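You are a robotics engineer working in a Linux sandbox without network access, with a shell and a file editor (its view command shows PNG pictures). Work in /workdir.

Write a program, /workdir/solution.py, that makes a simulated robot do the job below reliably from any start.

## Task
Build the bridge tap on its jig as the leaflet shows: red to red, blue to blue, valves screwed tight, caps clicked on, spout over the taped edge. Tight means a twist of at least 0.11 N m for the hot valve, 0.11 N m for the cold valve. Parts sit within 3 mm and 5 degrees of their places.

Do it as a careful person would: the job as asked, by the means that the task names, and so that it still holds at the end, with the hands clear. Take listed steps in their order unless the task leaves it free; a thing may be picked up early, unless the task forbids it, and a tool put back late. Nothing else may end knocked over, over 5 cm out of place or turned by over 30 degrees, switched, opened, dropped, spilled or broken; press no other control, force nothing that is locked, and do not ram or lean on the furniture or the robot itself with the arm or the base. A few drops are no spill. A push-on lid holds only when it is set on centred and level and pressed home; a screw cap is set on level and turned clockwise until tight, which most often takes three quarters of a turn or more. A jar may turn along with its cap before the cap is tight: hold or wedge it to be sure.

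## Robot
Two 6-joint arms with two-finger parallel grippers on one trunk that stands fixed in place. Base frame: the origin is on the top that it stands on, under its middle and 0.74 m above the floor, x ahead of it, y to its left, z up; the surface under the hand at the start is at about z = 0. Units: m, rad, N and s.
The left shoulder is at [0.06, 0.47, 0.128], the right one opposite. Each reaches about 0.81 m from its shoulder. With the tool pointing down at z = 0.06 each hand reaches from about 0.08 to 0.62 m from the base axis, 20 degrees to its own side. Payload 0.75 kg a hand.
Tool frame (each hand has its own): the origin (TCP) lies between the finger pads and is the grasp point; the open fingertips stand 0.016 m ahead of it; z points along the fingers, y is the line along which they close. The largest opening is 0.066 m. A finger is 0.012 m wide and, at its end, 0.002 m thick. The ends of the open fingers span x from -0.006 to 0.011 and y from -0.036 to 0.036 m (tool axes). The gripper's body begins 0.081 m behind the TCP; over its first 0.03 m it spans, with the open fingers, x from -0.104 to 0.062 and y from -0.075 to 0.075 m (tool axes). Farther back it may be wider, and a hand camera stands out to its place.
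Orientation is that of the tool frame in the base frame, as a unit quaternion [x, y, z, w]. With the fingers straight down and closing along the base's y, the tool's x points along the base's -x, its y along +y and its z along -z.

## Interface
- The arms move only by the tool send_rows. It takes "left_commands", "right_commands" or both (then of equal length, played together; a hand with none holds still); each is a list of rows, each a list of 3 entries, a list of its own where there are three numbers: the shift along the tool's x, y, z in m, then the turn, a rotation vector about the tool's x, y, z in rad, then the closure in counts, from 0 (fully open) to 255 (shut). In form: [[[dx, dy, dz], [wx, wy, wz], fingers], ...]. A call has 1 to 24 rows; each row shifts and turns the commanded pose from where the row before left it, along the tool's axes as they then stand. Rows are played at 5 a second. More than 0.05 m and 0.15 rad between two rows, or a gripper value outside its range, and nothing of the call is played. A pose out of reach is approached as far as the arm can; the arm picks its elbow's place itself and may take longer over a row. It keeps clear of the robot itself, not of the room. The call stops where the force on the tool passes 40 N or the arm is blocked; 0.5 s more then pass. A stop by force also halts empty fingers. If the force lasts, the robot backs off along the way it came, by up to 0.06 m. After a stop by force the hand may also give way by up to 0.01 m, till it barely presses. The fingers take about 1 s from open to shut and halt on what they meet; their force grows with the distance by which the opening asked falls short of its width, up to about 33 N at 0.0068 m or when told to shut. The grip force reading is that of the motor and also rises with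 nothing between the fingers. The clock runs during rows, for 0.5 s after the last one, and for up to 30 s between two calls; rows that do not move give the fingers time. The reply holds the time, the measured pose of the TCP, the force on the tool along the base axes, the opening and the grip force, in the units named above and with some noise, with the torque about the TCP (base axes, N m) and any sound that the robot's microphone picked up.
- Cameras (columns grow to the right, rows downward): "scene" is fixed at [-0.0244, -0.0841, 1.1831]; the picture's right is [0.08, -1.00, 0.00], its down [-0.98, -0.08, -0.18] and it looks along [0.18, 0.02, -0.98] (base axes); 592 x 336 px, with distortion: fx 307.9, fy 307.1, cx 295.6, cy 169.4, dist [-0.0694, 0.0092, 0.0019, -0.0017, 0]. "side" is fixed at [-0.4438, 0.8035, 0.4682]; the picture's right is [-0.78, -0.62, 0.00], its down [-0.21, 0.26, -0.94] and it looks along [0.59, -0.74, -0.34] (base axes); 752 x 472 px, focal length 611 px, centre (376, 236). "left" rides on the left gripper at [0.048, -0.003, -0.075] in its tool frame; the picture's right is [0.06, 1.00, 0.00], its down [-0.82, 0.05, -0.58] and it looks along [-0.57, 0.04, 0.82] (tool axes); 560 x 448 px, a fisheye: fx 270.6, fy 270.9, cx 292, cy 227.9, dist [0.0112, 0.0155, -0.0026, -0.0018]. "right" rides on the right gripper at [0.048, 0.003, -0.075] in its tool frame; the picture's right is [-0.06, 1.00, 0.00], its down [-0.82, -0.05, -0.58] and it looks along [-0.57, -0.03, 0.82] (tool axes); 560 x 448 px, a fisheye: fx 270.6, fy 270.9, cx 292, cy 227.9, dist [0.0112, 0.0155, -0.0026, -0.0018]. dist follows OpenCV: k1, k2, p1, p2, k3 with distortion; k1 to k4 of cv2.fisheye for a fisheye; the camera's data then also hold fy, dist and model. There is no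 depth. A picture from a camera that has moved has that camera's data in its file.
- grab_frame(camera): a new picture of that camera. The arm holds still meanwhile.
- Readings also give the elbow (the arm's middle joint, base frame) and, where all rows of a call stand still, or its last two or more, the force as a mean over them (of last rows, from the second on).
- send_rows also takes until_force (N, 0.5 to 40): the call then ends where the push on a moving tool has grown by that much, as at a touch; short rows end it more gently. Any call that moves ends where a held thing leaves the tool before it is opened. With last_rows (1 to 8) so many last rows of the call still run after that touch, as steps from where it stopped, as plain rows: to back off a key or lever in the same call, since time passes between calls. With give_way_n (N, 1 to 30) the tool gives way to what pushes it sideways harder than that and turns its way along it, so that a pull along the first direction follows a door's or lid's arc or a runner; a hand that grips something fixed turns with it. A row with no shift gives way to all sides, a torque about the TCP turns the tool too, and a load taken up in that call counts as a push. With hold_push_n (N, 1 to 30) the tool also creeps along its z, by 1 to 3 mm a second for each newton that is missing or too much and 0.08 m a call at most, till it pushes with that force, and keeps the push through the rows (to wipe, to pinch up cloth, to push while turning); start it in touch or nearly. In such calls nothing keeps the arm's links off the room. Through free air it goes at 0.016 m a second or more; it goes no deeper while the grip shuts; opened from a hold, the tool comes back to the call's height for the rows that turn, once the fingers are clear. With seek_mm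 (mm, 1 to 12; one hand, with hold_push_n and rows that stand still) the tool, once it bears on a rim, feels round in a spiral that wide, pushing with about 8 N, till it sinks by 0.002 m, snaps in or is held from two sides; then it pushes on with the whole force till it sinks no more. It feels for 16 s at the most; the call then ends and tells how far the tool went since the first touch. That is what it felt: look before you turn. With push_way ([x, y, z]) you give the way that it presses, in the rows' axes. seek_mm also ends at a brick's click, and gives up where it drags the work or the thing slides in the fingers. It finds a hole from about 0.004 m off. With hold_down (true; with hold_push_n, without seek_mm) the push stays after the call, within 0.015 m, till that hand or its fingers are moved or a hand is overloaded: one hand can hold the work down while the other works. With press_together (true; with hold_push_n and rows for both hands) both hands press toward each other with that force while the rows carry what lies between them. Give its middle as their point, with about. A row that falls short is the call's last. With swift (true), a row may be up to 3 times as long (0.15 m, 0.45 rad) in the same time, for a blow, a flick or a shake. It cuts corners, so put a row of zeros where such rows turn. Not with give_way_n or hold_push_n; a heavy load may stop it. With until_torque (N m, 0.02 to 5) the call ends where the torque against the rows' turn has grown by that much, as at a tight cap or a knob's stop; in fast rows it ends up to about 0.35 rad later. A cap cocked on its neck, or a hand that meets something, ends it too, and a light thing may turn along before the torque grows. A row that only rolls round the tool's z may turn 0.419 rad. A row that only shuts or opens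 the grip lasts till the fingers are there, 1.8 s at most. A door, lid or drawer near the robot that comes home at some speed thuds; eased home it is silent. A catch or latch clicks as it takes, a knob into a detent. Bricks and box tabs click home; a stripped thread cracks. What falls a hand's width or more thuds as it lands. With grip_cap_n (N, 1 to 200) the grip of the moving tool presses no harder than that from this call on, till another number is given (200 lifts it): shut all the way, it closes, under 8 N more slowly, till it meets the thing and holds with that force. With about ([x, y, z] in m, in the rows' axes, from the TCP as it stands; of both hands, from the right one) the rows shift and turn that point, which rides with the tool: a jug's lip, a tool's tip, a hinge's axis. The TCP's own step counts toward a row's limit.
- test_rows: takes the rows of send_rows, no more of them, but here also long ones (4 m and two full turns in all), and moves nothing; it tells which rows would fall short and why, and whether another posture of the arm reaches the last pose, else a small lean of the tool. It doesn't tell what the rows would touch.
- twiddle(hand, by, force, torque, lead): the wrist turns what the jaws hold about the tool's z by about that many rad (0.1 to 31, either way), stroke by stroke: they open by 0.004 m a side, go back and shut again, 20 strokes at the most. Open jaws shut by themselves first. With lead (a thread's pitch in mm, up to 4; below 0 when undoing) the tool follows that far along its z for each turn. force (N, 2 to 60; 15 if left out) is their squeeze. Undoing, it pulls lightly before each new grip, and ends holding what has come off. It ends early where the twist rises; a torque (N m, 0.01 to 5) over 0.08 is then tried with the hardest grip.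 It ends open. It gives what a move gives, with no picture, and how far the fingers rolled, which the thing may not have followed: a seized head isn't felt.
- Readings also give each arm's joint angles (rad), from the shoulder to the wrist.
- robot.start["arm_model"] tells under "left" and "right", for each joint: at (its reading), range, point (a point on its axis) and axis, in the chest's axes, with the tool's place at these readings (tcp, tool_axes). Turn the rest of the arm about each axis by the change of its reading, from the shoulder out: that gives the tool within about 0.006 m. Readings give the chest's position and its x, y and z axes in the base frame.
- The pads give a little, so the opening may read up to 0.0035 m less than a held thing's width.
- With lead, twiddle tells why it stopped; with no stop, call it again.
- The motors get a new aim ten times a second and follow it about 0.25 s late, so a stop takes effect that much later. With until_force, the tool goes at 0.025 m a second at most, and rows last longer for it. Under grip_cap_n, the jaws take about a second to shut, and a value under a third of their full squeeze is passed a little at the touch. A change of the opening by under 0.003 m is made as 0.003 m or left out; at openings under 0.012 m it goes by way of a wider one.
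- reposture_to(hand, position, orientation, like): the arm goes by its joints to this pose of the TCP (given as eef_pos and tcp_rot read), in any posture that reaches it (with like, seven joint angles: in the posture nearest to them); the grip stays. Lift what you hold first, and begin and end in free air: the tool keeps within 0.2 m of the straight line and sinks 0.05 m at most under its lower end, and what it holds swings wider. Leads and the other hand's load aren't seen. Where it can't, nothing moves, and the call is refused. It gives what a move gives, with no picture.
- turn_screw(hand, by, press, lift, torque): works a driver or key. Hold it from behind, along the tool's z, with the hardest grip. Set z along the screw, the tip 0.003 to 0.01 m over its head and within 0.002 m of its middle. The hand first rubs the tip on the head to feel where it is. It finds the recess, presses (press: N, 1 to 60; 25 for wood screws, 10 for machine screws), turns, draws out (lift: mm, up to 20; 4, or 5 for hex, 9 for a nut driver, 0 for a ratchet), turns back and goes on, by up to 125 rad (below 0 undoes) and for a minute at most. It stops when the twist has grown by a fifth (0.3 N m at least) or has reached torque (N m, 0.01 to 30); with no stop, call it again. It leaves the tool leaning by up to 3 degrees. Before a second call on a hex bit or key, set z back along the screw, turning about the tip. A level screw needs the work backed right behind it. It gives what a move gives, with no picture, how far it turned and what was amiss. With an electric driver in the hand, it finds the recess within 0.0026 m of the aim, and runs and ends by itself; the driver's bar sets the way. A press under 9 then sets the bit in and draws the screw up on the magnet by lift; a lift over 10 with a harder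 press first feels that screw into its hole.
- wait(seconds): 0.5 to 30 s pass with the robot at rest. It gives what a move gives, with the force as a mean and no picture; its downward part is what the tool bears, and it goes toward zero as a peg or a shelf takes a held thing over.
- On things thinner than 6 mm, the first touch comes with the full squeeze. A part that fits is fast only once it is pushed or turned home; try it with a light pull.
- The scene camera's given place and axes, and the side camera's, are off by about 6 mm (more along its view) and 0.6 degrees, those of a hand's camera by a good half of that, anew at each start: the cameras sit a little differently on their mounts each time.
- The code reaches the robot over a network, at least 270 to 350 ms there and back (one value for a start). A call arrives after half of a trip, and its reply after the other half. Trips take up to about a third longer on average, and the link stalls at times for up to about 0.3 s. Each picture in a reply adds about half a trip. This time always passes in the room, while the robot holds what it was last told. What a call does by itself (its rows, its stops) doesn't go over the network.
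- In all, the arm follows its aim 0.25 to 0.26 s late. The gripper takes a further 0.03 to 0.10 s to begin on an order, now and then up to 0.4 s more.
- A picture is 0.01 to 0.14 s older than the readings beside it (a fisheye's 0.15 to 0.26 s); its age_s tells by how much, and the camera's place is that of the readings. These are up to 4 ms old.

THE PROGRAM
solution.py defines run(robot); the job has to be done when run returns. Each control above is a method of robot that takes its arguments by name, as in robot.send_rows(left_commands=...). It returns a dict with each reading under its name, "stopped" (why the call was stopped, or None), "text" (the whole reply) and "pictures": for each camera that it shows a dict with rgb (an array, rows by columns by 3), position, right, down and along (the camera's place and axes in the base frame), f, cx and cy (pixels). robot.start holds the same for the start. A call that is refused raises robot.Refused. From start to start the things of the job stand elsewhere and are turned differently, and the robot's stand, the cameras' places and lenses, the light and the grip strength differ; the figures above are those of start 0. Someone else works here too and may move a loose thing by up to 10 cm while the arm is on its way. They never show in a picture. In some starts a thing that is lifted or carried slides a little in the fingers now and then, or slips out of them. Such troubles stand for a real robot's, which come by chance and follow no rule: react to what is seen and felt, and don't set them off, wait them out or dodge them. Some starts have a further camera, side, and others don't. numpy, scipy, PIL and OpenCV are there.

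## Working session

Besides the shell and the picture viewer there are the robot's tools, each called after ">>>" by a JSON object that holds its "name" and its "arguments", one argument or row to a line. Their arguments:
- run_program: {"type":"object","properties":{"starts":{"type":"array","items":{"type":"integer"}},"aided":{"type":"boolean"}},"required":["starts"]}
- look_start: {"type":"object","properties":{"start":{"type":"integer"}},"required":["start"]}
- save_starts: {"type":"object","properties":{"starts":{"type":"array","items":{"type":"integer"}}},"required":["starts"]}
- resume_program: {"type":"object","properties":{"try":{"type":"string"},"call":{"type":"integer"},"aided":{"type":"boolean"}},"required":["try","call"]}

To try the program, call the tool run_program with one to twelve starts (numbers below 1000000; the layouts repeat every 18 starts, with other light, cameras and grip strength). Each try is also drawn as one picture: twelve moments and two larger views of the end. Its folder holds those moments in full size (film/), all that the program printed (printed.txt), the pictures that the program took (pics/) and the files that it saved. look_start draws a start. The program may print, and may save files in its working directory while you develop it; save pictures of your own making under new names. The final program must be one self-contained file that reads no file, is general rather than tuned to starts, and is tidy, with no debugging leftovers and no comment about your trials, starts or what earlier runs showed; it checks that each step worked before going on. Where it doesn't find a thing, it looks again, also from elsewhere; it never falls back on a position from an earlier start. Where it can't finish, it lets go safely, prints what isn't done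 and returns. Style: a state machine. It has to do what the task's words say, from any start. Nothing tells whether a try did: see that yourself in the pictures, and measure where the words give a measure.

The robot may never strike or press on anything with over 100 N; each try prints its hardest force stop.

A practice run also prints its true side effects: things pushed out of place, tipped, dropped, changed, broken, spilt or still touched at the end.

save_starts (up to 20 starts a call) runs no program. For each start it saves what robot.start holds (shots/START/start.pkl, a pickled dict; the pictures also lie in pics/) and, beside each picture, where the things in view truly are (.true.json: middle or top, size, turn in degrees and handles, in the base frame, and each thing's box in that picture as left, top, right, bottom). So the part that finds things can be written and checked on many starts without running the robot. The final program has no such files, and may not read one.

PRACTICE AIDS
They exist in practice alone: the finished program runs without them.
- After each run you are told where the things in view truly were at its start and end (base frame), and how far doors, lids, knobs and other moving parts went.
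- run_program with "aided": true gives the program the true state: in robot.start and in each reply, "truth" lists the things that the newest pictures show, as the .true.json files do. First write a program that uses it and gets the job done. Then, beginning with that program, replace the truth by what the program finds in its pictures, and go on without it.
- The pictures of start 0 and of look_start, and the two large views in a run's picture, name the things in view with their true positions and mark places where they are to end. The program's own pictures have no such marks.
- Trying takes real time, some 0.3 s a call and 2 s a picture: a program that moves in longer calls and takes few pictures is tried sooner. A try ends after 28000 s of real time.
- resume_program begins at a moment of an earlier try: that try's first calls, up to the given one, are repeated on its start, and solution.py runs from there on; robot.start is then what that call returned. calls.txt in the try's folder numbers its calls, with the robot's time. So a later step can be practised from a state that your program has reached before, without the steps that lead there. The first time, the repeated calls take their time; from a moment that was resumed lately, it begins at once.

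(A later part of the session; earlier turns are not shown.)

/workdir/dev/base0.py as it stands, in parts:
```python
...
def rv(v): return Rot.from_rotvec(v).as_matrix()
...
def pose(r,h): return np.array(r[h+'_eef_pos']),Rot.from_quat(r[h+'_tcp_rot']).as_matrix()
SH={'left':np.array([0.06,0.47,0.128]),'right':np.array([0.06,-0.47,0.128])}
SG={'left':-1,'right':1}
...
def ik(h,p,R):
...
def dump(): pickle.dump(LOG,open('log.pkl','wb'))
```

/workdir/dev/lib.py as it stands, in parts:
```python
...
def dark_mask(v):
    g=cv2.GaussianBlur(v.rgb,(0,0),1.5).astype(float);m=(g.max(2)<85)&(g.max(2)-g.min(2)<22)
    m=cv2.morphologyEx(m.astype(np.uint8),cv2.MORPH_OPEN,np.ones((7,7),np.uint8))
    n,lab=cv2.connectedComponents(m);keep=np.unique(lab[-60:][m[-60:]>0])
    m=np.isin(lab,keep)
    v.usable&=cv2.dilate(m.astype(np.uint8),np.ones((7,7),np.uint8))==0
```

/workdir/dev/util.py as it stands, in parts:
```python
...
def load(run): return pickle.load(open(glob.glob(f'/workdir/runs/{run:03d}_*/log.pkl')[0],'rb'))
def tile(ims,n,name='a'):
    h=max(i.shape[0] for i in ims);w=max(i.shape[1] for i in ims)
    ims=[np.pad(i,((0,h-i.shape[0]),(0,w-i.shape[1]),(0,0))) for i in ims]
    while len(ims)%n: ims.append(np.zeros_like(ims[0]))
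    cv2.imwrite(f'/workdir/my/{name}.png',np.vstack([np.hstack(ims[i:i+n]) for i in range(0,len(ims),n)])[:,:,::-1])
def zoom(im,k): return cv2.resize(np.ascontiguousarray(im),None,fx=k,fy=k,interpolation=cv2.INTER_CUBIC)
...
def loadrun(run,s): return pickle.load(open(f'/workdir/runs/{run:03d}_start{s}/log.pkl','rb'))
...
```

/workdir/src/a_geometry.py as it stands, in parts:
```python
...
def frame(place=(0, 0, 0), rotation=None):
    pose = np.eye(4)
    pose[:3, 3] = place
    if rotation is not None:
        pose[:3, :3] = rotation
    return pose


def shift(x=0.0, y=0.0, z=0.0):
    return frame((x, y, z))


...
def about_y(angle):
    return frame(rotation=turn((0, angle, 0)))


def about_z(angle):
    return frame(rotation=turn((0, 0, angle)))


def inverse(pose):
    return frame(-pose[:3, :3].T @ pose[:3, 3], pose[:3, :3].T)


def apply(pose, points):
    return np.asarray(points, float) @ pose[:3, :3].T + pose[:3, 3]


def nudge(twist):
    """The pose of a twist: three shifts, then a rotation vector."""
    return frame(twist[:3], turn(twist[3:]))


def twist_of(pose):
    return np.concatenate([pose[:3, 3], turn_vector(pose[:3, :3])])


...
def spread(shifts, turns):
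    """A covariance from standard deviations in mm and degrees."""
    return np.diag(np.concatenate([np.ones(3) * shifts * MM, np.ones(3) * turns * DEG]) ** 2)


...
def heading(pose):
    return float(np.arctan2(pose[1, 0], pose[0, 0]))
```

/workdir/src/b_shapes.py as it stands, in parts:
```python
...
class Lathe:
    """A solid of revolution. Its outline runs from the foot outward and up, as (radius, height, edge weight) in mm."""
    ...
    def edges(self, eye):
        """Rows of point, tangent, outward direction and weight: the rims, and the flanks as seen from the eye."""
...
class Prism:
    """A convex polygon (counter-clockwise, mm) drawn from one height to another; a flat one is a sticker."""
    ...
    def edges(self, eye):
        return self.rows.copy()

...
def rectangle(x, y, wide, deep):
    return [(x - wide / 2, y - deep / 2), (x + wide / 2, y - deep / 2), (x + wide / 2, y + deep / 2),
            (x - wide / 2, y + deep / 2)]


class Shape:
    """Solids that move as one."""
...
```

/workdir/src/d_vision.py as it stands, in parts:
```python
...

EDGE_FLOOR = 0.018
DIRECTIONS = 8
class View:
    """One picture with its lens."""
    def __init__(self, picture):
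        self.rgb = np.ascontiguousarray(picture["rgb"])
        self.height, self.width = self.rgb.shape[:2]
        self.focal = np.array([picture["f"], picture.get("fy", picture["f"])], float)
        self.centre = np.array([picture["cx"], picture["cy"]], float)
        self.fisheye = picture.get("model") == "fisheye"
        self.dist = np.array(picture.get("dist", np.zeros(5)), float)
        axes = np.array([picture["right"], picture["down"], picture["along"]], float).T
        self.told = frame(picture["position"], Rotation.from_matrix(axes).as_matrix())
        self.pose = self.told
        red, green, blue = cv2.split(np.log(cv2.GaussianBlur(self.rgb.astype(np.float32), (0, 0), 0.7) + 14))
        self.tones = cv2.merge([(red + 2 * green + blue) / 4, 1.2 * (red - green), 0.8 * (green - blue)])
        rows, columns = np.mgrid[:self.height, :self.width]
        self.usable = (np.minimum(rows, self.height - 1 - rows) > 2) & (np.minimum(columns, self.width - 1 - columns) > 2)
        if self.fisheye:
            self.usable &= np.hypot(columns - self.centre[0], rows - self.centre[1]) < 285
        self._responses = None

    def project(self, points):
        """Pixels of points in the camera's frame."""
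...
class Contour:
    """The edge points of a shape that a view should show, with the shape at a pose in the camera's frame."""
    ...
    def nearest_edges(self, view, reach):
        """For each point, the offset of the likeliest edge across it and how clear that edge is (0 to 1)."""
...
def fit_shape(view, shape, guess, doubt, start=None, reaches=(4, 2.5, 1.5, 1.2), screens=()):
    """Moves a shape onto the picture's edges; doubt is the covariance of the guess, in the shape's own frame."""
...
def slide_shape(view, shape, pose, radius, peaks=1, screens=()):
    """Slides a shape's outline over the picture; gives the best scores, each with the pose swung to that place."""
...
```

View /workdir/my/a.png

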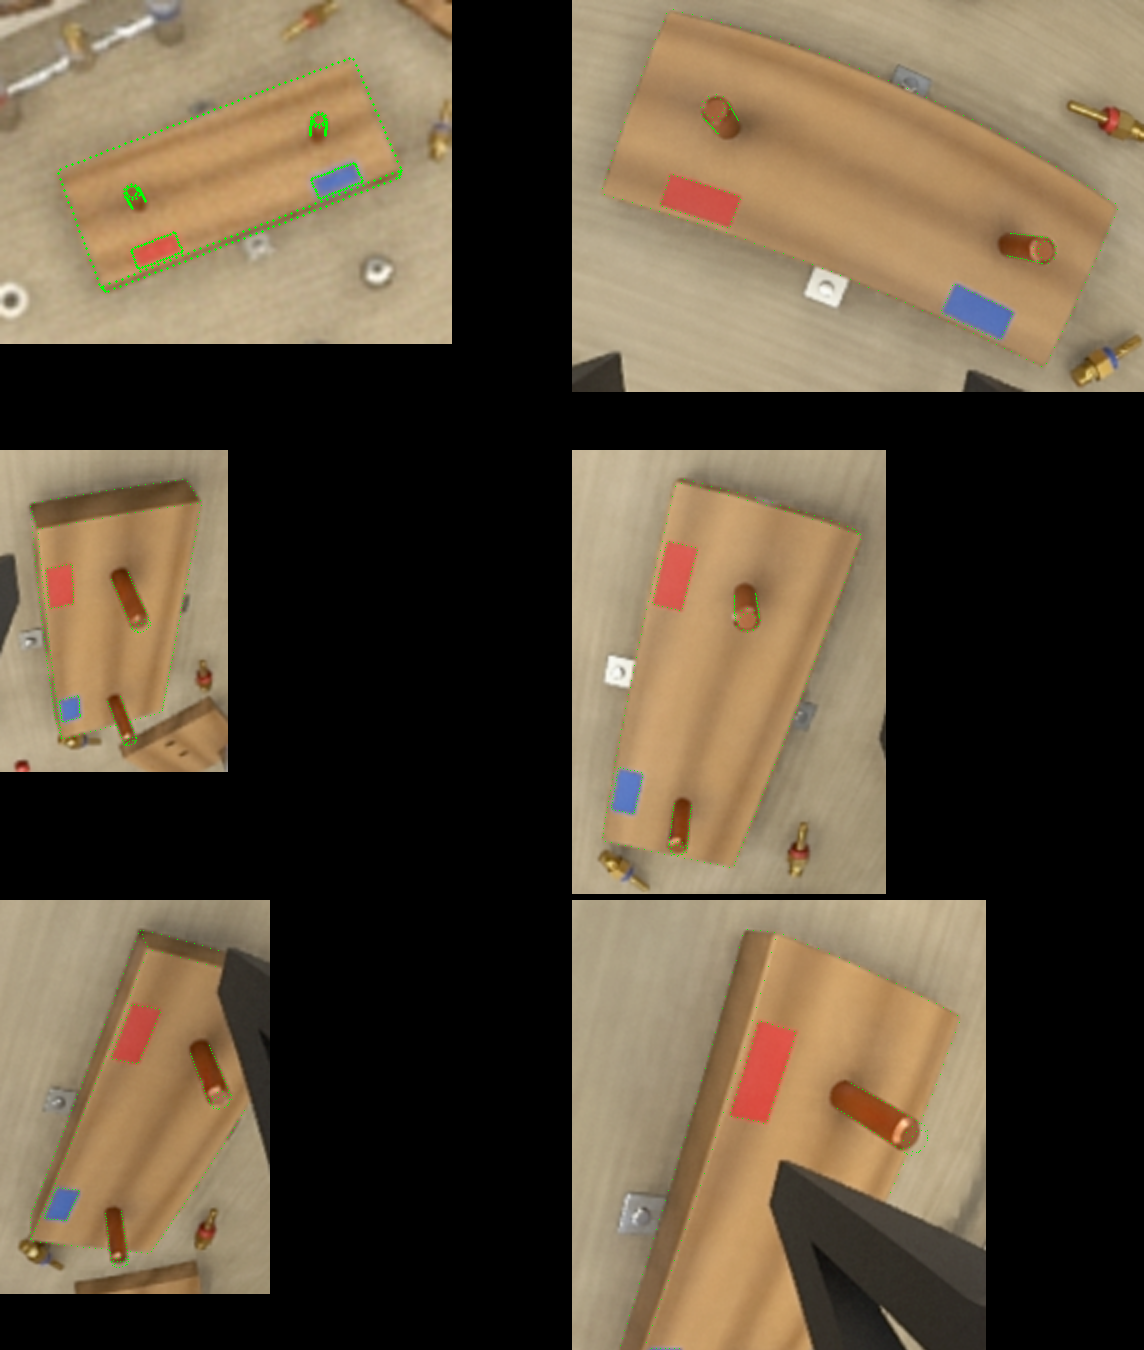

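```bash
cd /workdir/dev; cat >> lib.py <<'E'
def refine_dims(build,D,obs,free,iters=4,reach=2.0,prior=2.0,verbose=True):
    """obs: list of dict(view,pose,doubt,guess[,screens]); joint Gauss-Newton with poses eliminated"""
    D=np.array(D,float);D0=D.copy()
    for it in range(iters):
        S=build(D);Sd=[]
        for j in free:
            E=D.copy();E[j]+=0.002;Sd.append(build(E))
        H=np.eye(len(free))/prior**2;g=-(D-D0)[free]/prior**2;sc=[]
        for o in obs:
            v=o['view'];f=fit_shape(v,S,o['guess'],o['doubt'],start=o['pose'],reaches=(reach,1.5),screens=o.get('screens',()));o['pose']=X=f.pose;o['fit']=f;sc.append(f.score)
            eye=inverse(X)[:3,3];rows=S.edges(eye);c=Contour(v,S,X,o.get('screens',()))
            if len(c.points)<12: continue
            idx=[np.abs(rows[:,:3]-p).sum(1).argmin() for p in c.points]
            off,lev=c.nearest_edges(v,reach);seen=apply(X,c.points)
            slope=np.stack([((v.project(seen+1e-5*a)-c.pixels)*c.normals).sum(1)/1e-5 for a in X[:3,:3].T],1)
            Jp=np.hstack([slope,np.cross(c.points,slope)]);Jd=[]
            for s2 in Sd:
                r2=s2.edges(eye)
                Jd.append(((r2[idx,:3]-c.points)*slope).sum(1)/0.002 if len(r2)==len(rows) else np.zeros(len(idx)))
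            Jd=np.array(Jd).T
            w=c.weights*lev/(1+(off/(0.5*reach))**2)**2
            P=np.linalg.inv(o['doubt']);st=twist_of(inverse(o['guess'])@X)
            A=(Jp.T*w)@Jp+P;B=(Jp.T*w)@Jd;gp=(Jp.T*w)@off-P@st
            H+=(Jd.T*w)@Jd-B.T@np.linalg.solve(A,B);g+=(Jd.T*w)@off-B.T@np.linalg.solve(A,gp)
        D[free]+=1.4*np.linalg.solve(H,g)
        if verbose and (it in(0,iters-2,iters-1)): print(np.round(D,2).tolist(),'score %.3f'%np.mean(sc))
    if verbose: print(' sd',np.round(np.sqrt(np.diag(np.linalg.inv(H))),2).tolist())
    return D
E
cat > t_jig.py <<'E'
from lib import *
def jig(d):
    hgt,L,W,pr,ph,pc,tx,ty,tw,td,ex,pch=d
    s=[Prism(rectangle(0,0,W,L),0,hgt,pitch=6,weights=(0.5,0.5,0.7))]
    for sg in(1,-1):
        s.append(Prism(rectangle(tx,sg*ty,td,tw),hgt,hgt+0.1,pitch=3,weights=(0,0,1.5)))
        s.append(Lathe([(pr+0.1,hgt,0),(pr,hgt,1),(pr,ph-pch,0.5),(pr-pc,ph,0.5),(0,ph,0)],shift(ex*MM,sg*0.09),pitch=3))
    return Shape(s)
D0=[30,300,120,7,81,2,-47,90,44,20,0,2]
if __name__=='__main__':
  J=jig(D0);obs=[]
  for s in (2,5,12,16):
    Lg=[l for l in loadrun(5,s) if 'pic' in l]
    v=View(Lg[0]['pic']);c=[]
    for yaw in np.arange(-20,21,2)*DEG: c+=slide_shape(v,J,inverse(v.pose)@shift(0.32,0.05)@about_z(yaw),40)
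    sc,X=max(c,key=lambda a:a[0]);f=fit_shape(v,J,X,spread([30,30,30],[2,2,5]))
    W=v.pose@f.pose;W=shift(W[0,3],W[1,3])@about_z(heading(W));print(s,W[:2,3],heading(W)/DEG)
    for l in Lg:
        if l['tag']!='jig': continue
        v=View(l['pic']);dark_mask(v);c=[]
        for roll in np.arange(-8,9,2)*DEG:
            for dz in (-0.024,-0.012,0,0.012,0.024): c+=slide_shape(v,J,about_z(roll)@shift(z=dz)@inverse(v.pose)@W,55)
        sc,X=max(c,key=lambda a:a[0]);f=fit_shape(v,J,X,spread(30,5),reaches=(8,6,4,3,2,1.5));v._responses=None
        obs.append(dict(view=v,pose=f.pose,guess=f.pose,doubt=spread(30,5),s=s,l=l,fit=f,W=W))
    print(np.round(sorted(o['fit'].score for o in obs if o['s']==s),2)[:10])
  good=[o for o in obs if o['fit'].score>0.55]
  D=refine_dims(jig,D0,good[::2],list(range(12)),iters=6)
  J=jig(D);out=[]
  for o in obs:
    f=fit_shape(o['view'],J,o['pose'],spread(30,5),reaches=(3,2,1.5,1.2))
    l=o['l'];out.append(dict(s=o['s'],h=l['h'],X=f.pose,H=f.information,score=f.score,told=o['view'].told,r={k:v for k,v in l['r'].items() if k not in('truth','pictures')},cmd=l['cmd'],W=o['W']))
  pickle.dump(out,open('calib.pkl','wb'))
E
time python3 t_jig.py
```

```text
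2 [0.329 0.01 ] 6.746091073056773
[0.34 0.7  0.72 0.72 0.72 0.73 0.73 0.73 0.73 0.73]
5 [0.329 0.001] -0.7231556479100331
[0.68 0.73 0.73 0.74 0.74 0.75 0.76 0.76 0.77 0.77]
12 [0.339 0.001] 0.028311537188718545
[0.71 0.73 0.74 0.74 0.75 0.75 0.75 0.76 0.76 0.76]
16 [ 0.334 -0.002] 0.0314484394163031
[0.66 0.67 0.68 0.69 0.69 0.69 0.69 0.7  0.7  0.7 ]
[27.91, 298.62, 118.99, 6.74, 77.94, 1.62, -45.62, 90.0, 43.37, 19.29, 0.28, 2.46] score 0.772
[27.59, 298.79, 119.08, 6.73, 77.69, 1.53, -45.44, 90.02, 43.44, 19.37, 0.49, 3.17] score 0.858
[27.58, 298.79, 119.09, 6.73, 77.69, 1.52, -45.44, 90.02, 43.44, 19.37, 0.49, 3.17] score 0.858
 sd [0.09, 0.09, 0.07, 0.01, 0.12, 0.05, 0.03, 0.03, 0.04, 0.03, 0.04, 0.11]
real	0m58.985s
user	0m57.195s
sys	0m2.220s
```

```bash
cd /workdir/dev; python3 - <<'E'
import re
p='/workdir/src/d_vision.py';s=open(p).read()
s=s.replace('''        red, green, blue = cv2.split(np.log(cv2.GaussianBlur(self.rgb.astype(np.float32), (0, 0), 0.7) + 14))
''','''        pixels = self.rgb[::4, ::4].reshape(-1, 3)
        self.ground = np.median(pixels[pixels[:, 1] >= np.percentile(pixels[:, 1], 50)], axis=0).astype(np.float32) + 1
        self.colour = cv2.GaussianBlur(self.rgb.astype(np.float32), (0, 0), 0.7) / self.ground
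        red, green, blue = cv2.split(self.colour)
''').replace("EDGE_FLOOR = 0.018","EDGE_FLOOR = 0.014").replace("1.2 * (red - green), 0.8 * (green - blue)","1.2 * (red - green), 0.7 * (green - blue)")
open(p,'w').write(s)
E
sed -i 's/^D0=.*/D0=[28,300,120,7,78,1.5,-46,90,44,20,0,3]/' t_jig.py; time python3 t_jig.py
python3 - <<'E'
from t_jig import *
J=jig(D0)
for s in range(18):
    d=pickle.load(open(f'../shots/{s}/start.pkl','rb'));v=View(d['pictures']['scene']);c=[]
    for yaw in np.arange(-30,31,2)*DEG: c+=slide_shape(v,J,inverse(v.pose)@shift(0.32,0.02)@about_z(yaw),50)
    sc,X=max(c,key=lambda a:a[0]);f=fit_shape(v,J,X,spread([30,30,10],[1,1,5]));W=v.pose@f.pose
    print(s,round(sc,2),round(f.score,2),W[:3,3],round(heading(W)/DEG,1))
E
```

```text
2 [0.328 0.01 ] 6.739169008542213
[0.34 0.57 0.79 0.81 0.82 0.83 0.84 0.84 0.84 0.84]
5 [0.327 0.001] -0.5460619873514505
[0.79 0.81 0.81 0.82 0.82 0.82 0.82 0.82 0.82 0.82]
12 [0.339 0.001] 0.008582751989472654
[0.81 0.82 0.82 0.82 0.83 0.83 0.84 0.84 0.84 0.84]
16 [ 0.333 -0.001] 0.07038872797897099
[0.79 0.81 0.82 0.82 0.82 0.83 0.83 0.83 0.83 0.83]
[28.39, 298.62, 118.98, 7.17, 78.48, 1.82, -45.4, 90.04, 44.12, 20.09, 0.49, 2.6] score 0.864
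[28.38, 298.7, 118.96, 7.17, 78.46, 1.91, -45.39, 90.03, 44.09, 20.04, 0.5, 2.49] score 0.881
[28.38, 298.7, 118.96, 7.17, 78.46, 1.91, -45.39, 90.03, 44.09, 20.04, 0.51, 2.49] score 0.881
 sd [0.09, 0.09, 0.06, 0.01, 0.12, 0.05, 0.03, 0.03, 0.04, 0.02, 0.04, 0.1]
0 0.77 0.84 [0.308 0.054 0.004] 0.4
1 0.79 0.78 [ 0.225 -0.05  -0.021] -0.6
2 0.49 0.41 [0.309 0.253 0.034] 30.4
3 0.6 0.57 [ 0.306  0.088 -0.006] 0.7
4 0.76 0.82 [ 0.287  0.056 -0.005] 0.7
5 0.82 0.85 [ 0.327  0.001 -0.01 ] -0.6
6 0.84 0.82 [ 0.273  0.059 -0.   ] 0.3
7 0.75 0.8 [ 0.292 -0.041  0.005] -0.4
8 0.84 0.86 [ 0.29  -0.008  0.002] 0.5
9 0.77 0.83 [0.323 0.008 0.005] -0.1
10 0.79 0.83 [0.293 0.052 0.005] -0.3
11 0.84 0.89 [ 0.333 -0.005 -0.001] -0.2
12 0.79 0.85 [ 0.339  0.002 -0.   ] 0.2
13 0.83 0.83 [0.331 0.013 0.011] 0.1
14 0.74 0.74 [ 0.344  0.099 -0.003] 0.3
15 0.76 0.81 [ 0.34  -0.005 -0.003] 0.0
16 0.7 0.68 [ 0.333 -0.001  0.   ] -0.0
17 0.8 0.81 [0.343 0.006 0.012] -0.2
real	0m59.356s
user	0m57.038s
sys	0m2.721s
```

```bash
cd /workdir/dev; cat > t_cal.py <<'E'
from lib import *
from base0 import fk,ik,pose,SH,SG
from scipy.optimize import least_squares
C=[c for c in pickle.load(open('calib.pkl','rb')) if c['score']>0.7]
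def chain(h,q,dl=np.zeros(4)):
    s=SG[h];T=frame(SH[h]);F=[]
    T=T@about_z(s*q[0]);F.append((T[:3,3],s*T[:3,2]))
    T=T@about_y(q[1]);F.append((T[:3,3],T[:3,1]))
    T=T@shift(0.0595+dl[0],0,0.3+dl[1])@about_y(q[2]);F.append((T[:3,3],T[:3,1]))
    T=T@shift(0,0,0.3+dl[2])@about_z(s*q[3]);F.append((T[:3,3],s*T[:3,2]))
    T=T@about_y(q[4]);F.append((T[:3,3],T[:3,1]))
    T=T@about_z(s*q[5]);F.append((T[:3,3],s*T[:3,2]))
    return T@shift(0,0,0.1998+dl[3]),F
def grav(h,q):
    T,F=chain(h,q);sh,el,wr=F[1][0],F[2][0],F[3][0]
    ms=[(0.8,sh+0.68*(el-sh),1),(0.32,el+0.35*(wr-el),2),(0.41,el+0.85*(wr-el),3),(0.12,wr+0.22*(T[:3,3]-wr),4),(0.6,wr+0.5*(T[:3,3]-wr)-0.01*T[:3,0],5)]
    return np.array([sum(np.cross(c-F[j][0],-9.81*m*UP)@F[j][1] for m,c,k in ms if k>=j) for j in range(6)])
for c in C:
    h=c['h'];c['q']=np.array(c['r'][h+'_joint angles'])[[0,1,3,4,5,6]];p,R=pose(c['r'],h);c['T']=frame(p,R)
    c['M']=inverse(c['T'])@c['told'];c['g']=grav(h,c['q']);qc=ik(h,*c['cmd']);c['dq']=qc-c['q']
    w,V=np.linalg.eigh(np.linalg.inv(np.linalg.inv(c['H']+np.linalg.inv(spread(30,5)))+spread(0.3,0.1)));c['L']=(V*np.sqrt(w)).T
def solve(cs,use,verbose=True):
    M=cs[0]['M']
    names=dict(W=3,cam=6,off=6,flex=6,back=6,dl=4,base=6,gain=6,fr=6,s1=6,c1=6)
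    sd=dict(W=[.05,.05,.2],cam=[.003]*3+[.007]*3,off=[.05]*6,flex=[.05]*6,back=[.02]*6,dl=[.003]*4,base=[.004]*3+[.02]*3,gain=[.02]*6,fr=[.02]*6,s1=[.02]*6,c1=[.02]*6)
    use=['W','cam']+use;S=np.concatenate([sd[k] for k in use])
    def un(x):
        P={k:np.zeros(n) for k,n in names.items()};i=0
        for k in use: P[k]=x[i:i+names[k]];i+=names[k]
        return P
    def errs(x):
        P=un(x);W=shift(*P['W'][:2])@cs[0]['W']@about_z(P['W'][2]);E=[]
        for c in cs:
            h=c['h'];q=c['q']+P['off']+P['flex']*c['g']+P['back']*np.tanh(c['g']/0.03)+P['gain']*(c['q']-[0.8,0.3,1.2,0,1.5,0])+P['fr']*np.tanh(c['dq']/0.005)+P['s1']*np.sin(c['q'])+P['c1']*np.cos(c['q'])
            B=frame(SH[h])@nudge(P['base'])@frame(-SH[h])
            T=B@chain(h,q,P['dl'])[0]@inverse(chain(h,c['q'])[0])@c['T']
            Xp=inverse(T@M@nudge(P['cam']))@W
            E.append((twist_of(inverse(c['X'])@Xp),twist_of(inverse(T)@W@inverse(c['X'])@inverse(M@nudge(P['cam']))),twist_of(inverse(c['T'])@T)))
        return np.array(E)
    def res(x): return np.concatenate([np.concatenate([c['L']@e for c,e in zip(cs,errs(x*S)[:,0])]),x])
    r=least_squares(res,np.zeros(len(S)),loss='soft_l1',f_scale=3,max_nfev=15);x=r.x*S;E=errs(x);u=np.array([1e3]*3+[1/DEG]*3)
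    print(use[2:],'cost %.0f'%r.cost,'rms tool',np.sqrt((E[:,1]**2).mean(0))*u)
    if verbose:
        print('   mean corr',E[:,2].mean(0)*u,'sd',E[:,2].std(0)*u)
        for k in use: print('     ',k,np.round(un(x)[k]*1e3,1))
    return E,un(x)
if __name__=='__main__':
  np.set_printoptions(precision=2)
  print(np.array([twist_of(c['M']) for c in C if c['h']=='left' and c['s']==5]).std(0)*1e3, np.array([twist_of(inverse(chain(c['h'],c['q'])[0])@c['T']) for c in C]).std(0)*1e3)
  for s,h in ((12,'left'),(5,'right')):
    cs=[c for c in C if c['s']==s and c['h']==h];print(s,h,len(cs))
    for use in ([],['off'],['off','flex'],['off','flex','back'],['off','flex','back','fr'],['off','flex','back','base'],['off','flex','back','gain'],['off','flex','back','s1','c1']): solve(cs,use,False)
    solve(cs,['off','flex','back','base','gain','dl','fr'])
E
time python3 t_cal.py
```

```text
[0.82 1.   0.57 3.11 1.96 2.54] [0.26 0.24 0.3  1.09 1.11 1.36]
12 left 34
[] cost 1821 rms tool [3.06 3.34 2.97 0.83 0.88 0.52]
['off'] cost 141 rms tool [0.84 0.87 0.89 0.2  0.22 0.1 ]
['off', 'flex'] cost 133 rms tool [0.83 0.88 0.86 0.21 0.22 0.11]
['off', 'flex', 'back'] cost 127 rms tool [0.82 0.85 0.83 0.2  0.21 0.11]
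['off', 'flex', 'back', 'fr'] cost 117 rms tool [0.81 0.85 0.82 0.2  0.21 0.11]
['off', 'flex', 'back', 'base'] cost 122 rms tool [0.68 0.76 0.81 0.19 0.16 0.11]
['off', 'flex', 'back', 'gain'] cost 120 rms tool [0.86 0.88 0.76 0.2  0.21 0.09]
['off', 'flex', 'back', 's1', 'c1'] cost 113 rms tool [0.81 0.89 0.71 0.2  0.2  0.09]
['off', 'flex', 'back', 'base', 'gain', 'dl', 'fr'] cost 101 rms tool [0.64 0.77 0.6  0.18 0.15 0.1 ]
   mean corr [-1.14  2.41  1.73 -0.59 -0.81  1.27] sd [2.71 1.83 0.61 0.82 0.81 0.47]
      W [4.6 1.9 3.1]
      cam [-2.6 -1.3 -0.8 -6.1  2.9  3. ]
      off [  2.9  -2.9   3.  -42.5  -7.8 -17.5]
      flex [ -0.   -1.2   0.8 -16.9  -0.4   9.3]
      back [ 0.  -0.5  0.5  0.7 -0.7  0.9]
      base [-0.  -0.  -3.3 -0.9  2.7 -0.5]
      gain [ 3.  11.1 -0.7 -8.1 -2.7 -0.3]
      dl [-0.1 -0.1  1.4  1.1]
      fr [ 1.7  0.3  0.5 16.2  0.7  1. ]
5 right 34
[] cost 560 rms tool [1.49 1.63 1.52 0.46 0.36 0.28]
['off'] cost 177 rms tool [0.73 0.66 0.88 0.19 0.15 0.13]
['off', 'flex'] cost 170 rms tool [0.82 0.72 0.85 0.19 0.16 0.11]
['off', 'flex', 'back'] cost 168 rms tool [0.83 0.72 0.84 0.18 0.16 0.11]
['off', 'flex', 'back', 'fr'] cost 155 rms tool [0.79 0.71 0.85 0.17 0.16 0.11]
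['off', 'flex', 'back', 'base'] cost 153 rms tool [0.71 0.62 0.77 0.15 0.14 0.11]
['off', 'flex', 'back', 'gain'] cost 148 rms tool [0.74 0.81 0.79 0.2  0.16 0.1 ]
['off', 'flex', 'back', 's1', 'c1'] cost 142 rms tool [0.71 0.74 0.83 0.19 0.15 0.11]
['off', 'flex', 'back', 'base', 'gain', 'dl', 'fr'] cost 122 rms tool [0.57 0.61 0.65 0.15 0.12 0.11]
   mean corr [-1.98 -0.2   1.28  0.32 -0.48 -2.92] sd [1.1  1.42 0.9  0.43 0.28 0.21]
      W [13.2  0.9 12.4]
      cam [-0.3 -2.6 -2.   5.9  1.9  2.2]
      off [  5.2  11.6   1.4 -12.6  -9.3 -44.8]
      flex [-0.  -3.8  1.7  3.9 -6.  -3. ]
      back [-0.   1.9  0.2  0.5 -1.3  2.5]
      base [-0.1 -0.  -2.9 -0.4  3.8  0.8]
      gain [-1.6 19.9  0.9  8.6  1.4  0.1]
      dl [0.3 0.7 2.5 0.2]
      fr [0.5 0.3 0.2 2.7 0.3 1. ]
real	1m5.400s
user	1m7.896s
sys	0m0.040s
```

```bash
cd /workdir/dev; cat > t_cal2.py <<'E'
from t_cal import *
import sys
np.set_printoptions(precision=2)
for h in ('left','right'):
    Ms=[]
    for s in range(18):
        d=pickle.load(open(f'../shots/{s}/start.pkl','rb'));p,R=pose(d,h);Ms.append(twist_of(inverse(frame(p,R))@View(d['pictures'][h]).told))
    Ms=np.array(Ms);M=nudge(Ms.mean(0))
    if sys.argv[1]=='left': print(h,np.round(Ms.mean(0),5).tolist(),Ms.std(0)*1e3)
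    for c in C:
        if c['h']==h: c['M']=M;c['T']=c['told']@inverse(M)
for s in (2,5,12,16):
    h=sys.argv[1]
    cs=[c for c in C if c['s']==s and c['h']==h];print(s,h,len(cs))
    solve(cs,['off'],False)
    solve(cs,['off','flex','back'],False)
    E,P=solve(cs,['off','flex','back','base','fr'],False)
    print('   W',P['W']*1e3,'cam',P['cam']*1e3,'off',P['off']*1e3,'\n   flex',P['flex']*1e3,'back',P['back']*1e3,'\n   base',P['base']*1e3,'fr',P['fr']*1e3)
E
export OMP_NUM_THREADS=1 OPENBLAS_NUM_THREADS=1; python3 t_cal2.py left > l.txt & python3 t_cal2.py right > r.txt; wait; cat l.txt r.txt
```

```text
left [0.04818, -0.0032, -0.07494, -0.49057, -0.46142, 1.45965] [0.66 0.66 0.17 1.61 1.16 1.19]
right [0.04774, 0.00301, -0.07357, -0.46917, -0.49775, 1.575] [0.74 0.72 0.22 1.32 1.45 1.07]
2 left 32
['off'] cost 79 rms tool [0.95 1.16 1.   0.19 0.21 0.11]
['off', 'flex', 'back'] cost 57 rms tool [0.89 0.87 0.8  0.16 0.18 0.08]
['off', 'flex', 'back', 'base', 'fr'] cost 40 rms tool [0.59 0.57 0.71 0.11 0.12 0.08]
   W [  23.08   -4.03 -106.46] cam [-0.66 -3.13 -0.11 -2.06  2.54  1.76] off [  2.85  -9.85   3.26 -49.38 -35.97   8.87] 
   flex [ 0.    0.47 -1.08  2.    0.55 -4.74] back [ 0.   -1.57  0.51  0.08 -0.02 -0.56] 
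   base [-0.15  0.03 -3.84  0.35  4.44 -0.45] fr [-0.22  0.05 -0.26 -0.43  0.01  0.23]
5 left 34
['off'] cost 136 rms tool [1.48 1.56 1.43 0.34 0.33 0.16]
['off', 'flex', 'back'] cost 189 rms tool [1.58 2.13 2.03 0.52 0.38 0.22]
['off', 'flex', 'back', 'base', 'fr'] cost 101 rms tool [0.91 1.44 1.73 0.32 0.23 0.16]
   W [19.36  4.21 15.56] cam [ 0.03  1.61  2.85 -3.82  0.2   0.64] off [ 11.01   4.97   6.68 -58.83 -19.71 -20.5 ] 
   flex [  0.     0.43  -1.83 -15.73 -15.87   0.27] back [ 0.    0.81  1.07  0.   -2.45  1.57] 
   base [-0.12 -0.03 -1.83  7.93 -2.34 -1.76] fr [ 0.76 -0.85 -1.23  0.51 -0.7   1.44]
12 left 34
['off'] cost 101 rms tool [1.01 1.02 0.96 0.19 0.25 0.12]
['off', 'flex', 'back'] cost 72 rms tool [0.94 0.9  0.82 0.16 0.23 0.1 ]
['off', 'flex', 'back', 'base', 'fr'] cost 57 rms tool [0.72 0.75 0.73 0.15 0.16 0.11]
   W [6.14 1.05 6.36] cam [-1.15 -2.42 -0.56 -5.75  4.62  4.16] off [  3.56  -2.66  -1.22 -11.38  -6.22 -15.14] 
   flex [ 0.    0.11 -0.38  7.66  1.56  2.42] back [ 0.   -0.42 -0.2  -0.41  0.07  0.09] 
   base [-0.04 -0.01 -2.71 -1.76  3.35 -0.57] fr [  0.07   0.09  -0.21 -16.69  -0.28  -0.24]
16 left 34
['off'] cost 107 rms tool [1.1  0.91 1.18 0.17 0.23 0.1 ]
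['off', 'flex', 'back'] cost 218 rms tool [1.46 2.02 2.85 0.42 0.39 0.21]
['off', 'flex', 'back', 'base', 'fr'] cost 176 rms tool [1.21 1.97 2.54 0.45 0.31 0.23]
   W [ -6.97  -8.85 -26.49] cam [ 1.3  -0.2   0.59  0.3   2.19  0.32] off [ -7.51   2.24   4.35 101.45   1.85  33.58] 
   flex [ -0.     0.05  -1.02  -1.75 -14.37  -0.51] back [-0.    1.75  0.7  -0.93  0.2  -2.18] 
   base [ 0.04  0.06 -0.54 -0.99  4.15  1.2 ] fr [ 0.59 -0.35 -1.21 -0.05 -0.43 -0.4 ]
2 right 34
['off'] cost 83 rms tool [0.97 0.89 0.79 0.22 0.22 0.12]
['off', 'flex', 'back'] cost 100 rms tool [1.08 0.84 0.77 0.22 0.22 0.11]
['off', 'flex', 'back', 'base', 'fr'] cost 171 rms tool [0.79 0.62 0.65 0.13 0.16 0.09]
   W [ 16.86  -5.99 -99.74] cam [ 0.4   0.77  0.97 -3.69 -4.3  -2.92] off [ 15.8   -1.67  -0.96 -14.53 -60.62  10.04] 
   flex [-0.   -0.29  0.18 -5.33 -6.02 -0.04] back [ 0.   -0.27 -0.15  0.93  3.6   0.8 ] 
   base [-0.11  0.04 -0.99  2.73  7.61  2.53] fr [-0.15  0.37 -0.39 -1.69  0.16 -0.34]
5 right 34
['off'] cost 47 rms tool [0.45 0.65 0.58 0.15 0.12 0.08]
['off', 'flex', 'back'] cost 43 rms tool [0.43 0.69 0.54 0.16 0.11 0.07]
['off', 'flex', 'back', 'base', 'fr'] cost 32 rms tool [0.45 0.43 0.48 0.11 0.11 0.08]
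   W [12.45  0.02 11.95] cam [-1.01 -3.05 -0.35  4.14  3.81 -0.56] off [  5.1   -8.39   8.88 -10.12 -11.37 -46.44] 
   flex [ 0.   -0.2  -1.67 -1.21  1.91 -7.76] back [ 0.   -1.34  1.42 -0.32 -0.43  0.71] 
   base [-0.08  0.   -1.07 -4.48  5.96  0.81] fr [ 0.12 -0.27 -0.14 -0.93  0.05 -0.12]
12 right 34
['off'] cost 97 rms tool [0.95 0.69 0.81 0.16 0.15 0.11]
['off', 'flex', 'back'] cost 64 rms tool [0.77 0.59 0.83 0.16 0.16 0.1 ]
['off', 'flex', 'back', 'base', 'fr'] cost 51 rms tool [0.61 0.51 0.76 0.13 0.12 0.1 ]
   W [-3.24  6.29 13.05] cam [2.61 4.09 2.35 2.09 3.42 2.81] off [ -4.1   -1.46   0.73  56.62 -14.7   26.67] 
   flex [-0.   -0.19 -1.11  6.2   1.63  4.41] back [ 0.   -0.23  0.12 -0.7   0.49 -0.77] 
   base [ 0.02 -0.04 -0.65  1.53  3.76 -0.66] fr [-0.12  0.06 -0.53 -0.42 -0.83  0.54]
16 right 34
['off'] cost 56 rms tool [0.61 0.72 0.72 0.17 0.15 0.1 ]
['off', 'flex', 'back'] cost 52 rms tool [0.61 0.71 0.74 0.16 0.15 0.1 ]
['off', 'flex', 'back', 'base', 'fr'] cost 45 rms tool [0.53 0.66 0.69 0.16 0.14 0.1 ]
   W [ 3.05 10.4  14.1 ] cam [ 2.57 -0.32 -6.23 -6.9   0.9  -1.83] off [ -2.29  -1.57 -10.97  64.65 -23.6  -44.1 ] 
   flex [ 0.   -0.18  3.44 -6.63 -6.62 -4.71] back [ 0.   -0.25 -1.75 -0.04  0.94  0.04] 
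   base [-0.02 -0.07 -1.77 -0.11  0.99 -0.36] fr [-0.23  0.02 -0.45 -1.18 -0.42  0.11]
```

```bash
cd /workdir/dev; python3 - <<'E'
from lib import *
P=[l for l in loadrun(5,12) if l.get('tag')=='finger']
def gridim(rgb,x0,y0,x1,y1,k):
    im=zoom((255*(rgb[y0:y1,x0:x1]/255.*1.6).clip(0,1)**0.7).astype(np.uint8),k)
    for x in range(x0,x1):
        if x%20==0: im[::4,int((x-x0+.5)*k)]=(0,255,0);cv2.putText(im,str(x),(int((x-x0)*k),12),0,0.35,(255,0,0))
    for y in range(y0,y1):
        if y%20==0: im[int((y-y0+.5)*k),::4]=(0,255,0);cv2.putText(im,str(y),(0,int((y-y0)*k)),0,0.35,(255,0,0))
    return im
tile([gridim(P[0]['pic']['rgb'],0,160,560,448,3),gridim(P[3]['pic']['rgb'],0,160,560,448,3)],1)
E
```

```text
(no output)
```

View /workdir/my/a.png

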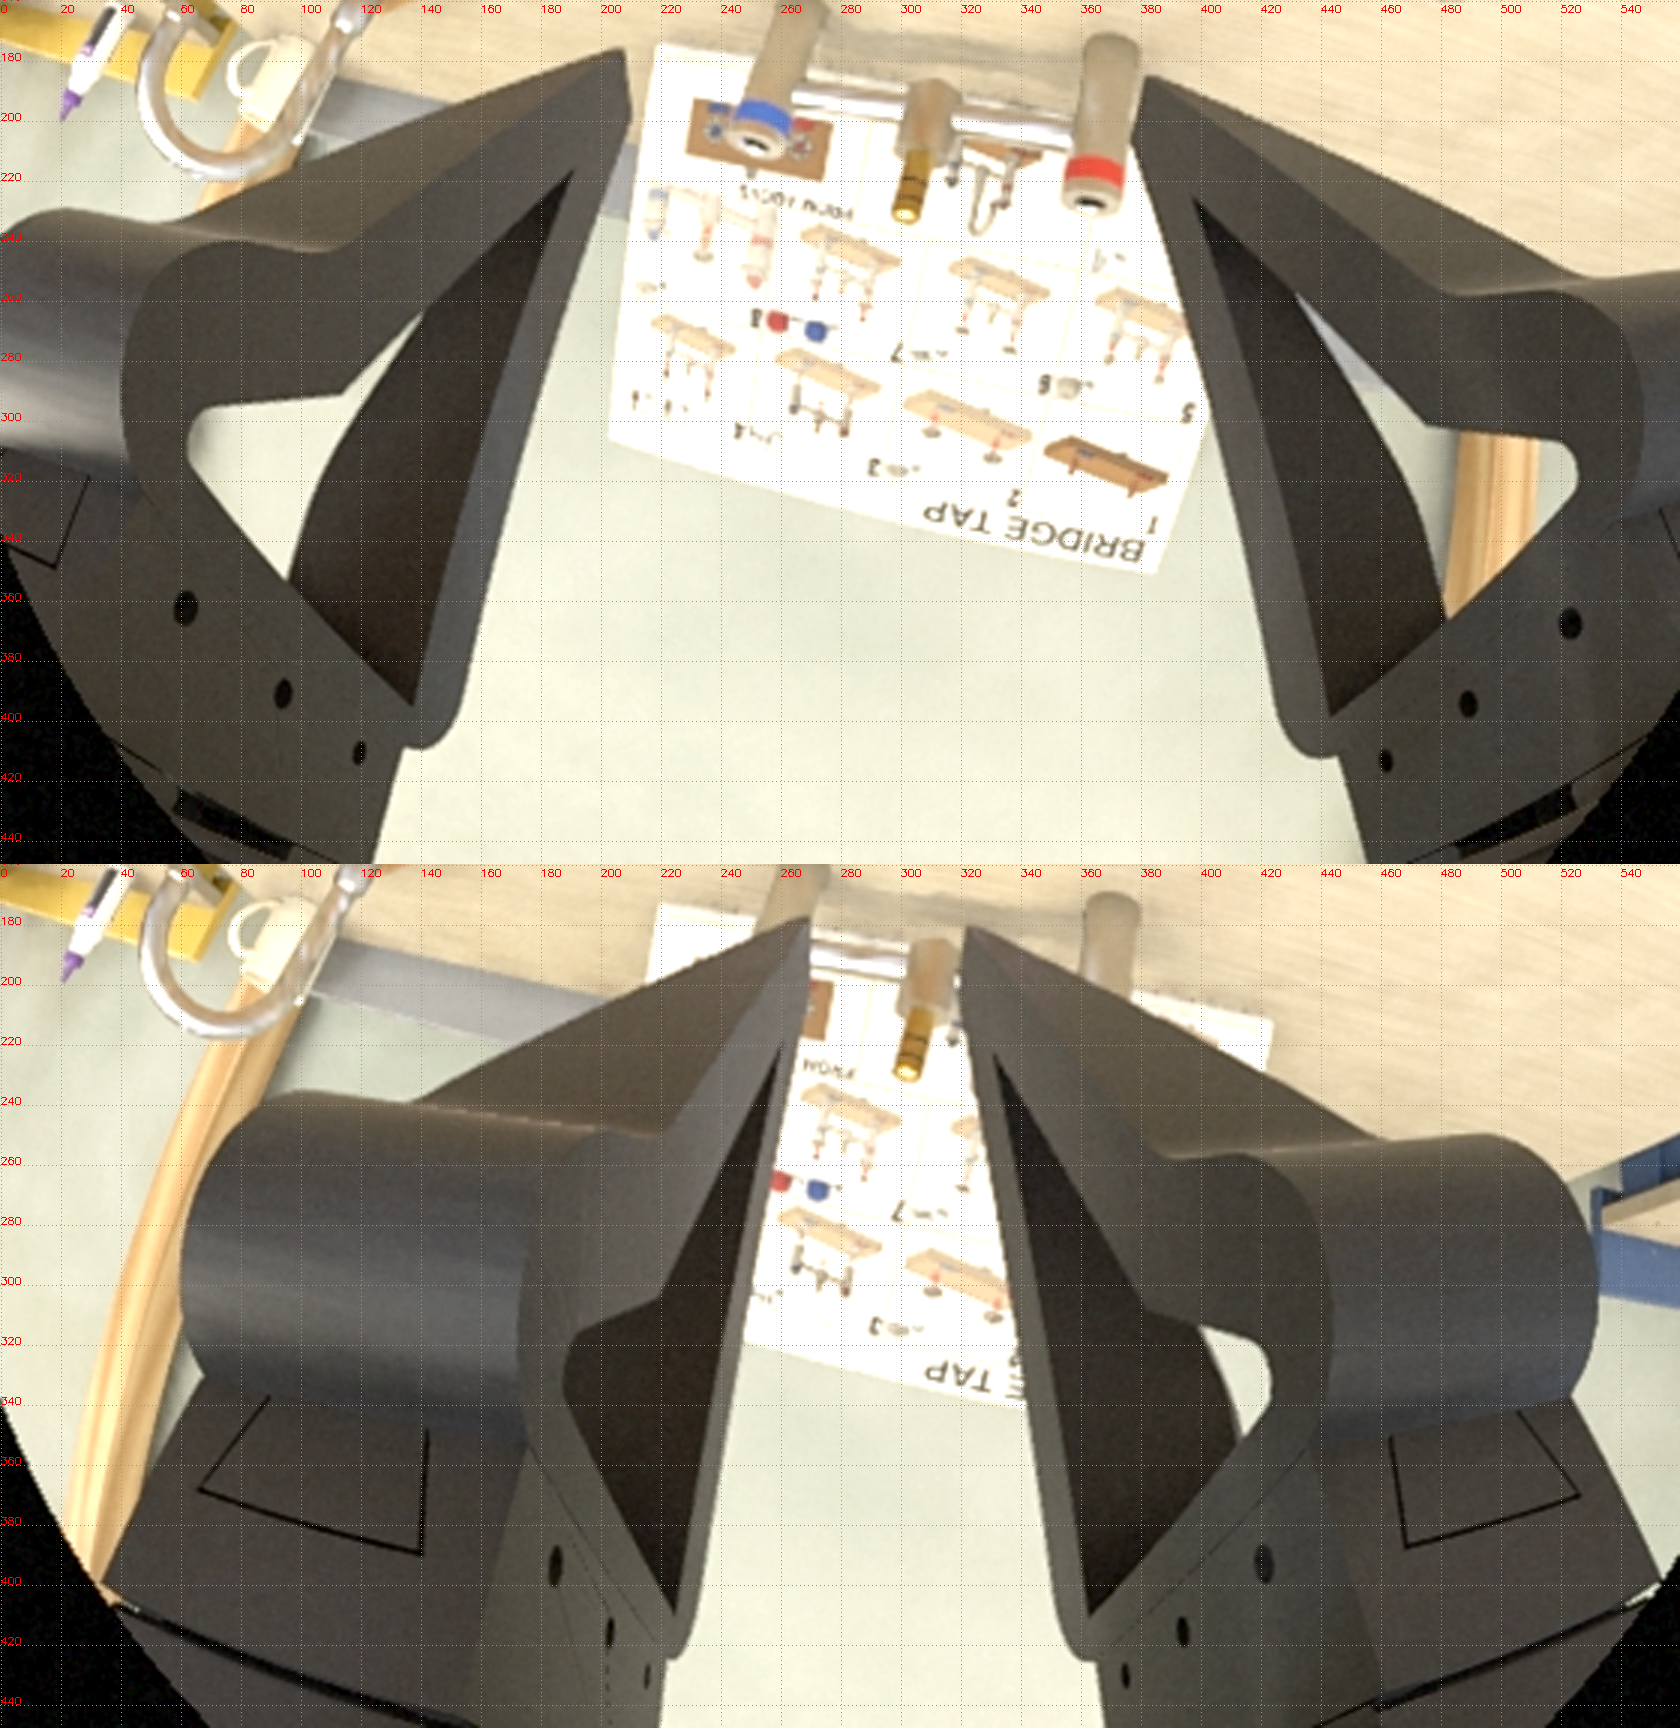

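```bash
cd /workdir/dev; cat > t_fing.py <<'E'
from lib import *
from scipy.optimize import least_squares
P=[l for l in loadrun(5,12) if l.get('tag')=='finger']
v=View(P[0]['pic'])
M=nudge(np.array([0.04818, -0.0032, -0.07494, -0.49057, -0.46142, 1.45965]))@nudge(np.array([-1.15,-2.42,-0.56,-5.75,4.62,4.16])*1e-3)
pts=dict(A=[(208,176),(382,185.5),(269.5,177),(321.5,180.5)],B=[(210.5,196),(377.5,205),(270,198),(320,202)],C=[(191,216),(397,225),(260,221),(331,222)],D=[(138,395),(443,399),(225,410),(363,411)],E=[(110,244),(482,258),(220,250),(386,258)],F=[(114,291),(475,302),(220,305),(382,308)],G=[(155,388),(426,395),(233,405),(353,405)],h1=[(62,362),(523,367),(185,394),(421,393)],h2=[(94,391),(489,394),(203,416),(394,416)],cyl=[(41,288),(547,300),(173,310),(444,312)],cyltop=[(82,240),(510,257),(205,248),(405,256)],K=[(21,230),None,(98,236),(492,250)],K2=[None,None,(60,295),(532,300)],Q=[(2,341),None,(66,368),(526,370)],Q2=[(18,349),None,(140,390),(468,388)])
def res(x,u):
    r=[]
    for (sg,w),p in zip([(-1,66),(1,66),(-1,19.4),(1,19.4)],u):
        if p: r+=list(v.project(apply(inverse(M),np.array([[x[0],sg*(x[1]+w/2),x[2]]])*1e-3))[0]+0.33-p)
    return r
for k,u in pts.items():
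    r=least_squares(res,[0,0,-10.],args=(u,));print(k,r.x.round(1),np.round(r.fun,1))
E
python3 t_fing.py
```

```text
A [ 8.6 -0.1 16. ] [-0.  -0.  -0.2 -0.5  0.5  0.7  0.7 -0.1]
B [ 0.1 -0.2 15.5] [-0.6  0.5 -0.2 -0.3 -0.3  0.6 -0.5 -0.9]
C [ 2.1  1.8 -1.8] [ 0.   0.4 -0.1  0.8  0.2 -1.7  0.1  0.5]
D [-16.7   6.9 -55.2] [-1.3 -0.2 -0.6 -0.1 -0.6  0.  -1.4  0.1]
E [ 19.5   5.4 -38.4] [ 0.6 -0.6 -0.   0.1  0.6  1.1  1.2 -0.6]
F [ 10.7   5.6 -43.3] [-0.4  0.6 -0.1  0.2 -0.  -0.9 -0.2  0.1]
G [-24.2   6.4 -50.8] [-2.6  2.7 -0.8  0.1 -0.9 -2.2 -2.4 -0.7]
h1 [ 12.4   7.5 -61.7] [-0.6  0.1 -0.3  0.7  0.2 -0.4 -0.1 -0.2]
h2 [  0.7   7.4 -61.7] [-0.5 -0.2 -0.2  0.5 -0.1 -0.  -0.4 -0.3]
cyl [ 24.8   7.4 -55.7] [ 0.1 -1.8 -0.4  0.3  0.2 -0.5  0.3  1.8]
cyltop [ 25.    5.7 -44.4] [ 1.6 -0.3 -0.2 -0.4  1.8  0.7  3.4  0.2]
K [ 24.6  26.7 -42.4] [ 2.  -0.7  1.9 -0.6  3.6  1.6]
K2 [ 25.6  24.9 -56.4] [ 0.7 -3.2  0.6  3.7]
Q [  6.2  36.1 -60.5] [-3.8 -1.9 -4.  -1.5 -7.9  3. ]
Q2 [ 19.1  11.  -64.5] [ 0.1  0.1  0.1  0.1  0.2 -0.1]
```

```bash
cd /workdir/dev; cat > t_fric.py <<'E'
from t_cal import *
from base0 import rv,lg
np.set_printoptions(precision=2)
for h in ('left','right'):
  for s in (2,5,12,16):
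    Lg=[l for l in loadrun(5,s) if l['h']==h and 'rows' in l and 'cmd' in l]
    A=[]
    for l in Lg:
        p,R=l['cmd'];qc=ik(h,p,R);row=l['rows'][-1];R0=R@rv(row[1]).T;qp=ik(h,p-R0@row[0],R0);qm=ik(h,*pose(l['r'],h))
        if qp is None or qm is None: continue
        T,F=chain(h,qm);f=np.array(l['r'][h+'_contact_force']);m=np.array(l['r'][h+'_wrist_torque'])
        tau=np.array([(np.cross(T[:3,3]-c,f)+m)@a for c,a in F])
        A.append([qc-qm,qc-qp,grav(h,qm),tau])
    A=np.array(A);out=[]
    for j in range(6):
        e,v,g,t=A[:,:,j].T;k=np.abs(v)>0.012;sg=np.sign(v)
        X=np.stack([sg*0+1,sg]+([g] if j in(1,2) else [])+([sg*np.abs(g)] if j in (1,) else []),1)[k]
        c=np.linalg.lstsq(X,e[k],rcond=None)[0];X2=np.stack([t*0+1,t,g*(j in(1,2))],1);c2=np.linalg.lstsq(X2,e,rcond=None)[0]
        out.append('%s~%.0f|%s~%.0f'%(np.round(c*1e3).astype(int).tolist(),(e[k]-X@c).std()*1e3,np.round(c2[1:]*1e3).astype(int).tolist(),(e-X2@c2).std()*1e3))
    print(h[0],s,len(A),'  '.join(out))
print(A[:,2].mean(0),A[:,2].std(0))
E
python3 t_fric.py
```

```text
l 2 48 [3, 1]~8|[-11, 0]~7  [16, 13, -3, 1]~6|[13, 1]~15  [57, 15, -18]~7|[-11, -18]~7  [-1, 3]~10|[12, 0]~10  [0, 8]~5|[7, 0]~7  [0, 5]~10|[-228, 0]~10
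l 5 48 [0, 1]~11|[4, 0]~10  [14, 10, -3, 2]~6|[-1, 3]~16  [22, 12, -8]~7|[-10, -11]~8  [1, 2]~9|[-28, 0]~8  [1, 8]~7|[7, 0]~8  [1, 3]~13|[-165, 0]~12
l 12 56 [-10, 4]~5|[4, 0]~6  [1, 11, -3, 1]~6|[8, -2]~14  [42, 12, -13]~7|[-7, -15]~9  [17, 5]~5|[-3, 0]~7  [-2, 8]~6|[5, 0]~8  [-9, 6]~6|[-76, 0]~7
l 16 48 [3, 0]~10|[-1, 0]~10  [15, 7, -1, 2]~4|[5, 1]~14  [-66, 11, 15]~5|[-10, 14]~5  [1, 3]~9|[-15, 0]~9  [2, 7]~6|[9, 0]~8  [-1, 1]~14|[-117, 0]~12
r 2 80 [-4, 3]~3|[0, 0]~4  [7, 6, -3, 2]~7|[-5, 2]~17  [-5, 11, 0]~8|[-9, -5]~8  [8, 4]~6|[9, 0]~6  [-2, 8]~6|[6, 0]~8  [-5, 5]~7|[-28, 0]~7
r 5 64 [-4, 4]~6|[3, 0]~6  [9, 16, -3, 0]~9|[17, -1]~17  [82, 9, -22]~14|[-8, -28]~13  [13, 6]~6|[-7, 0]~8  [-3, 5]~8|[4, 0]~8  [-5, 2]~8|[71, 0]~7
r 12 60 [-3, 5]~4|[-6, 0]~5  [3, 13, -4, 1]~6|[-4, 1]~14  [127, 11, -34]~9|[-10, -45]~10  [8, 4]~5|[9, 0]~6  [-5, 7]~7|[2, 0]~9  [-2, 4]~6|[23, 0]~7
r 16 46 [-2, 3]~2|[-3, 0]~3  [9, 15, -4, 1]~7|[13, 0]~18  [98, 12, -27]~11|[-8, -19]~11  [7, 4]~4|[-7, 0]~5  [-2, 8]~7|[6, 0]~8  [1, 4]~2|[-20, 0]~4
[0.   5.17 3.6  0.01 0.18 0.  ] [0.   1.59 0.2  0.1  0.15 0.02]
```

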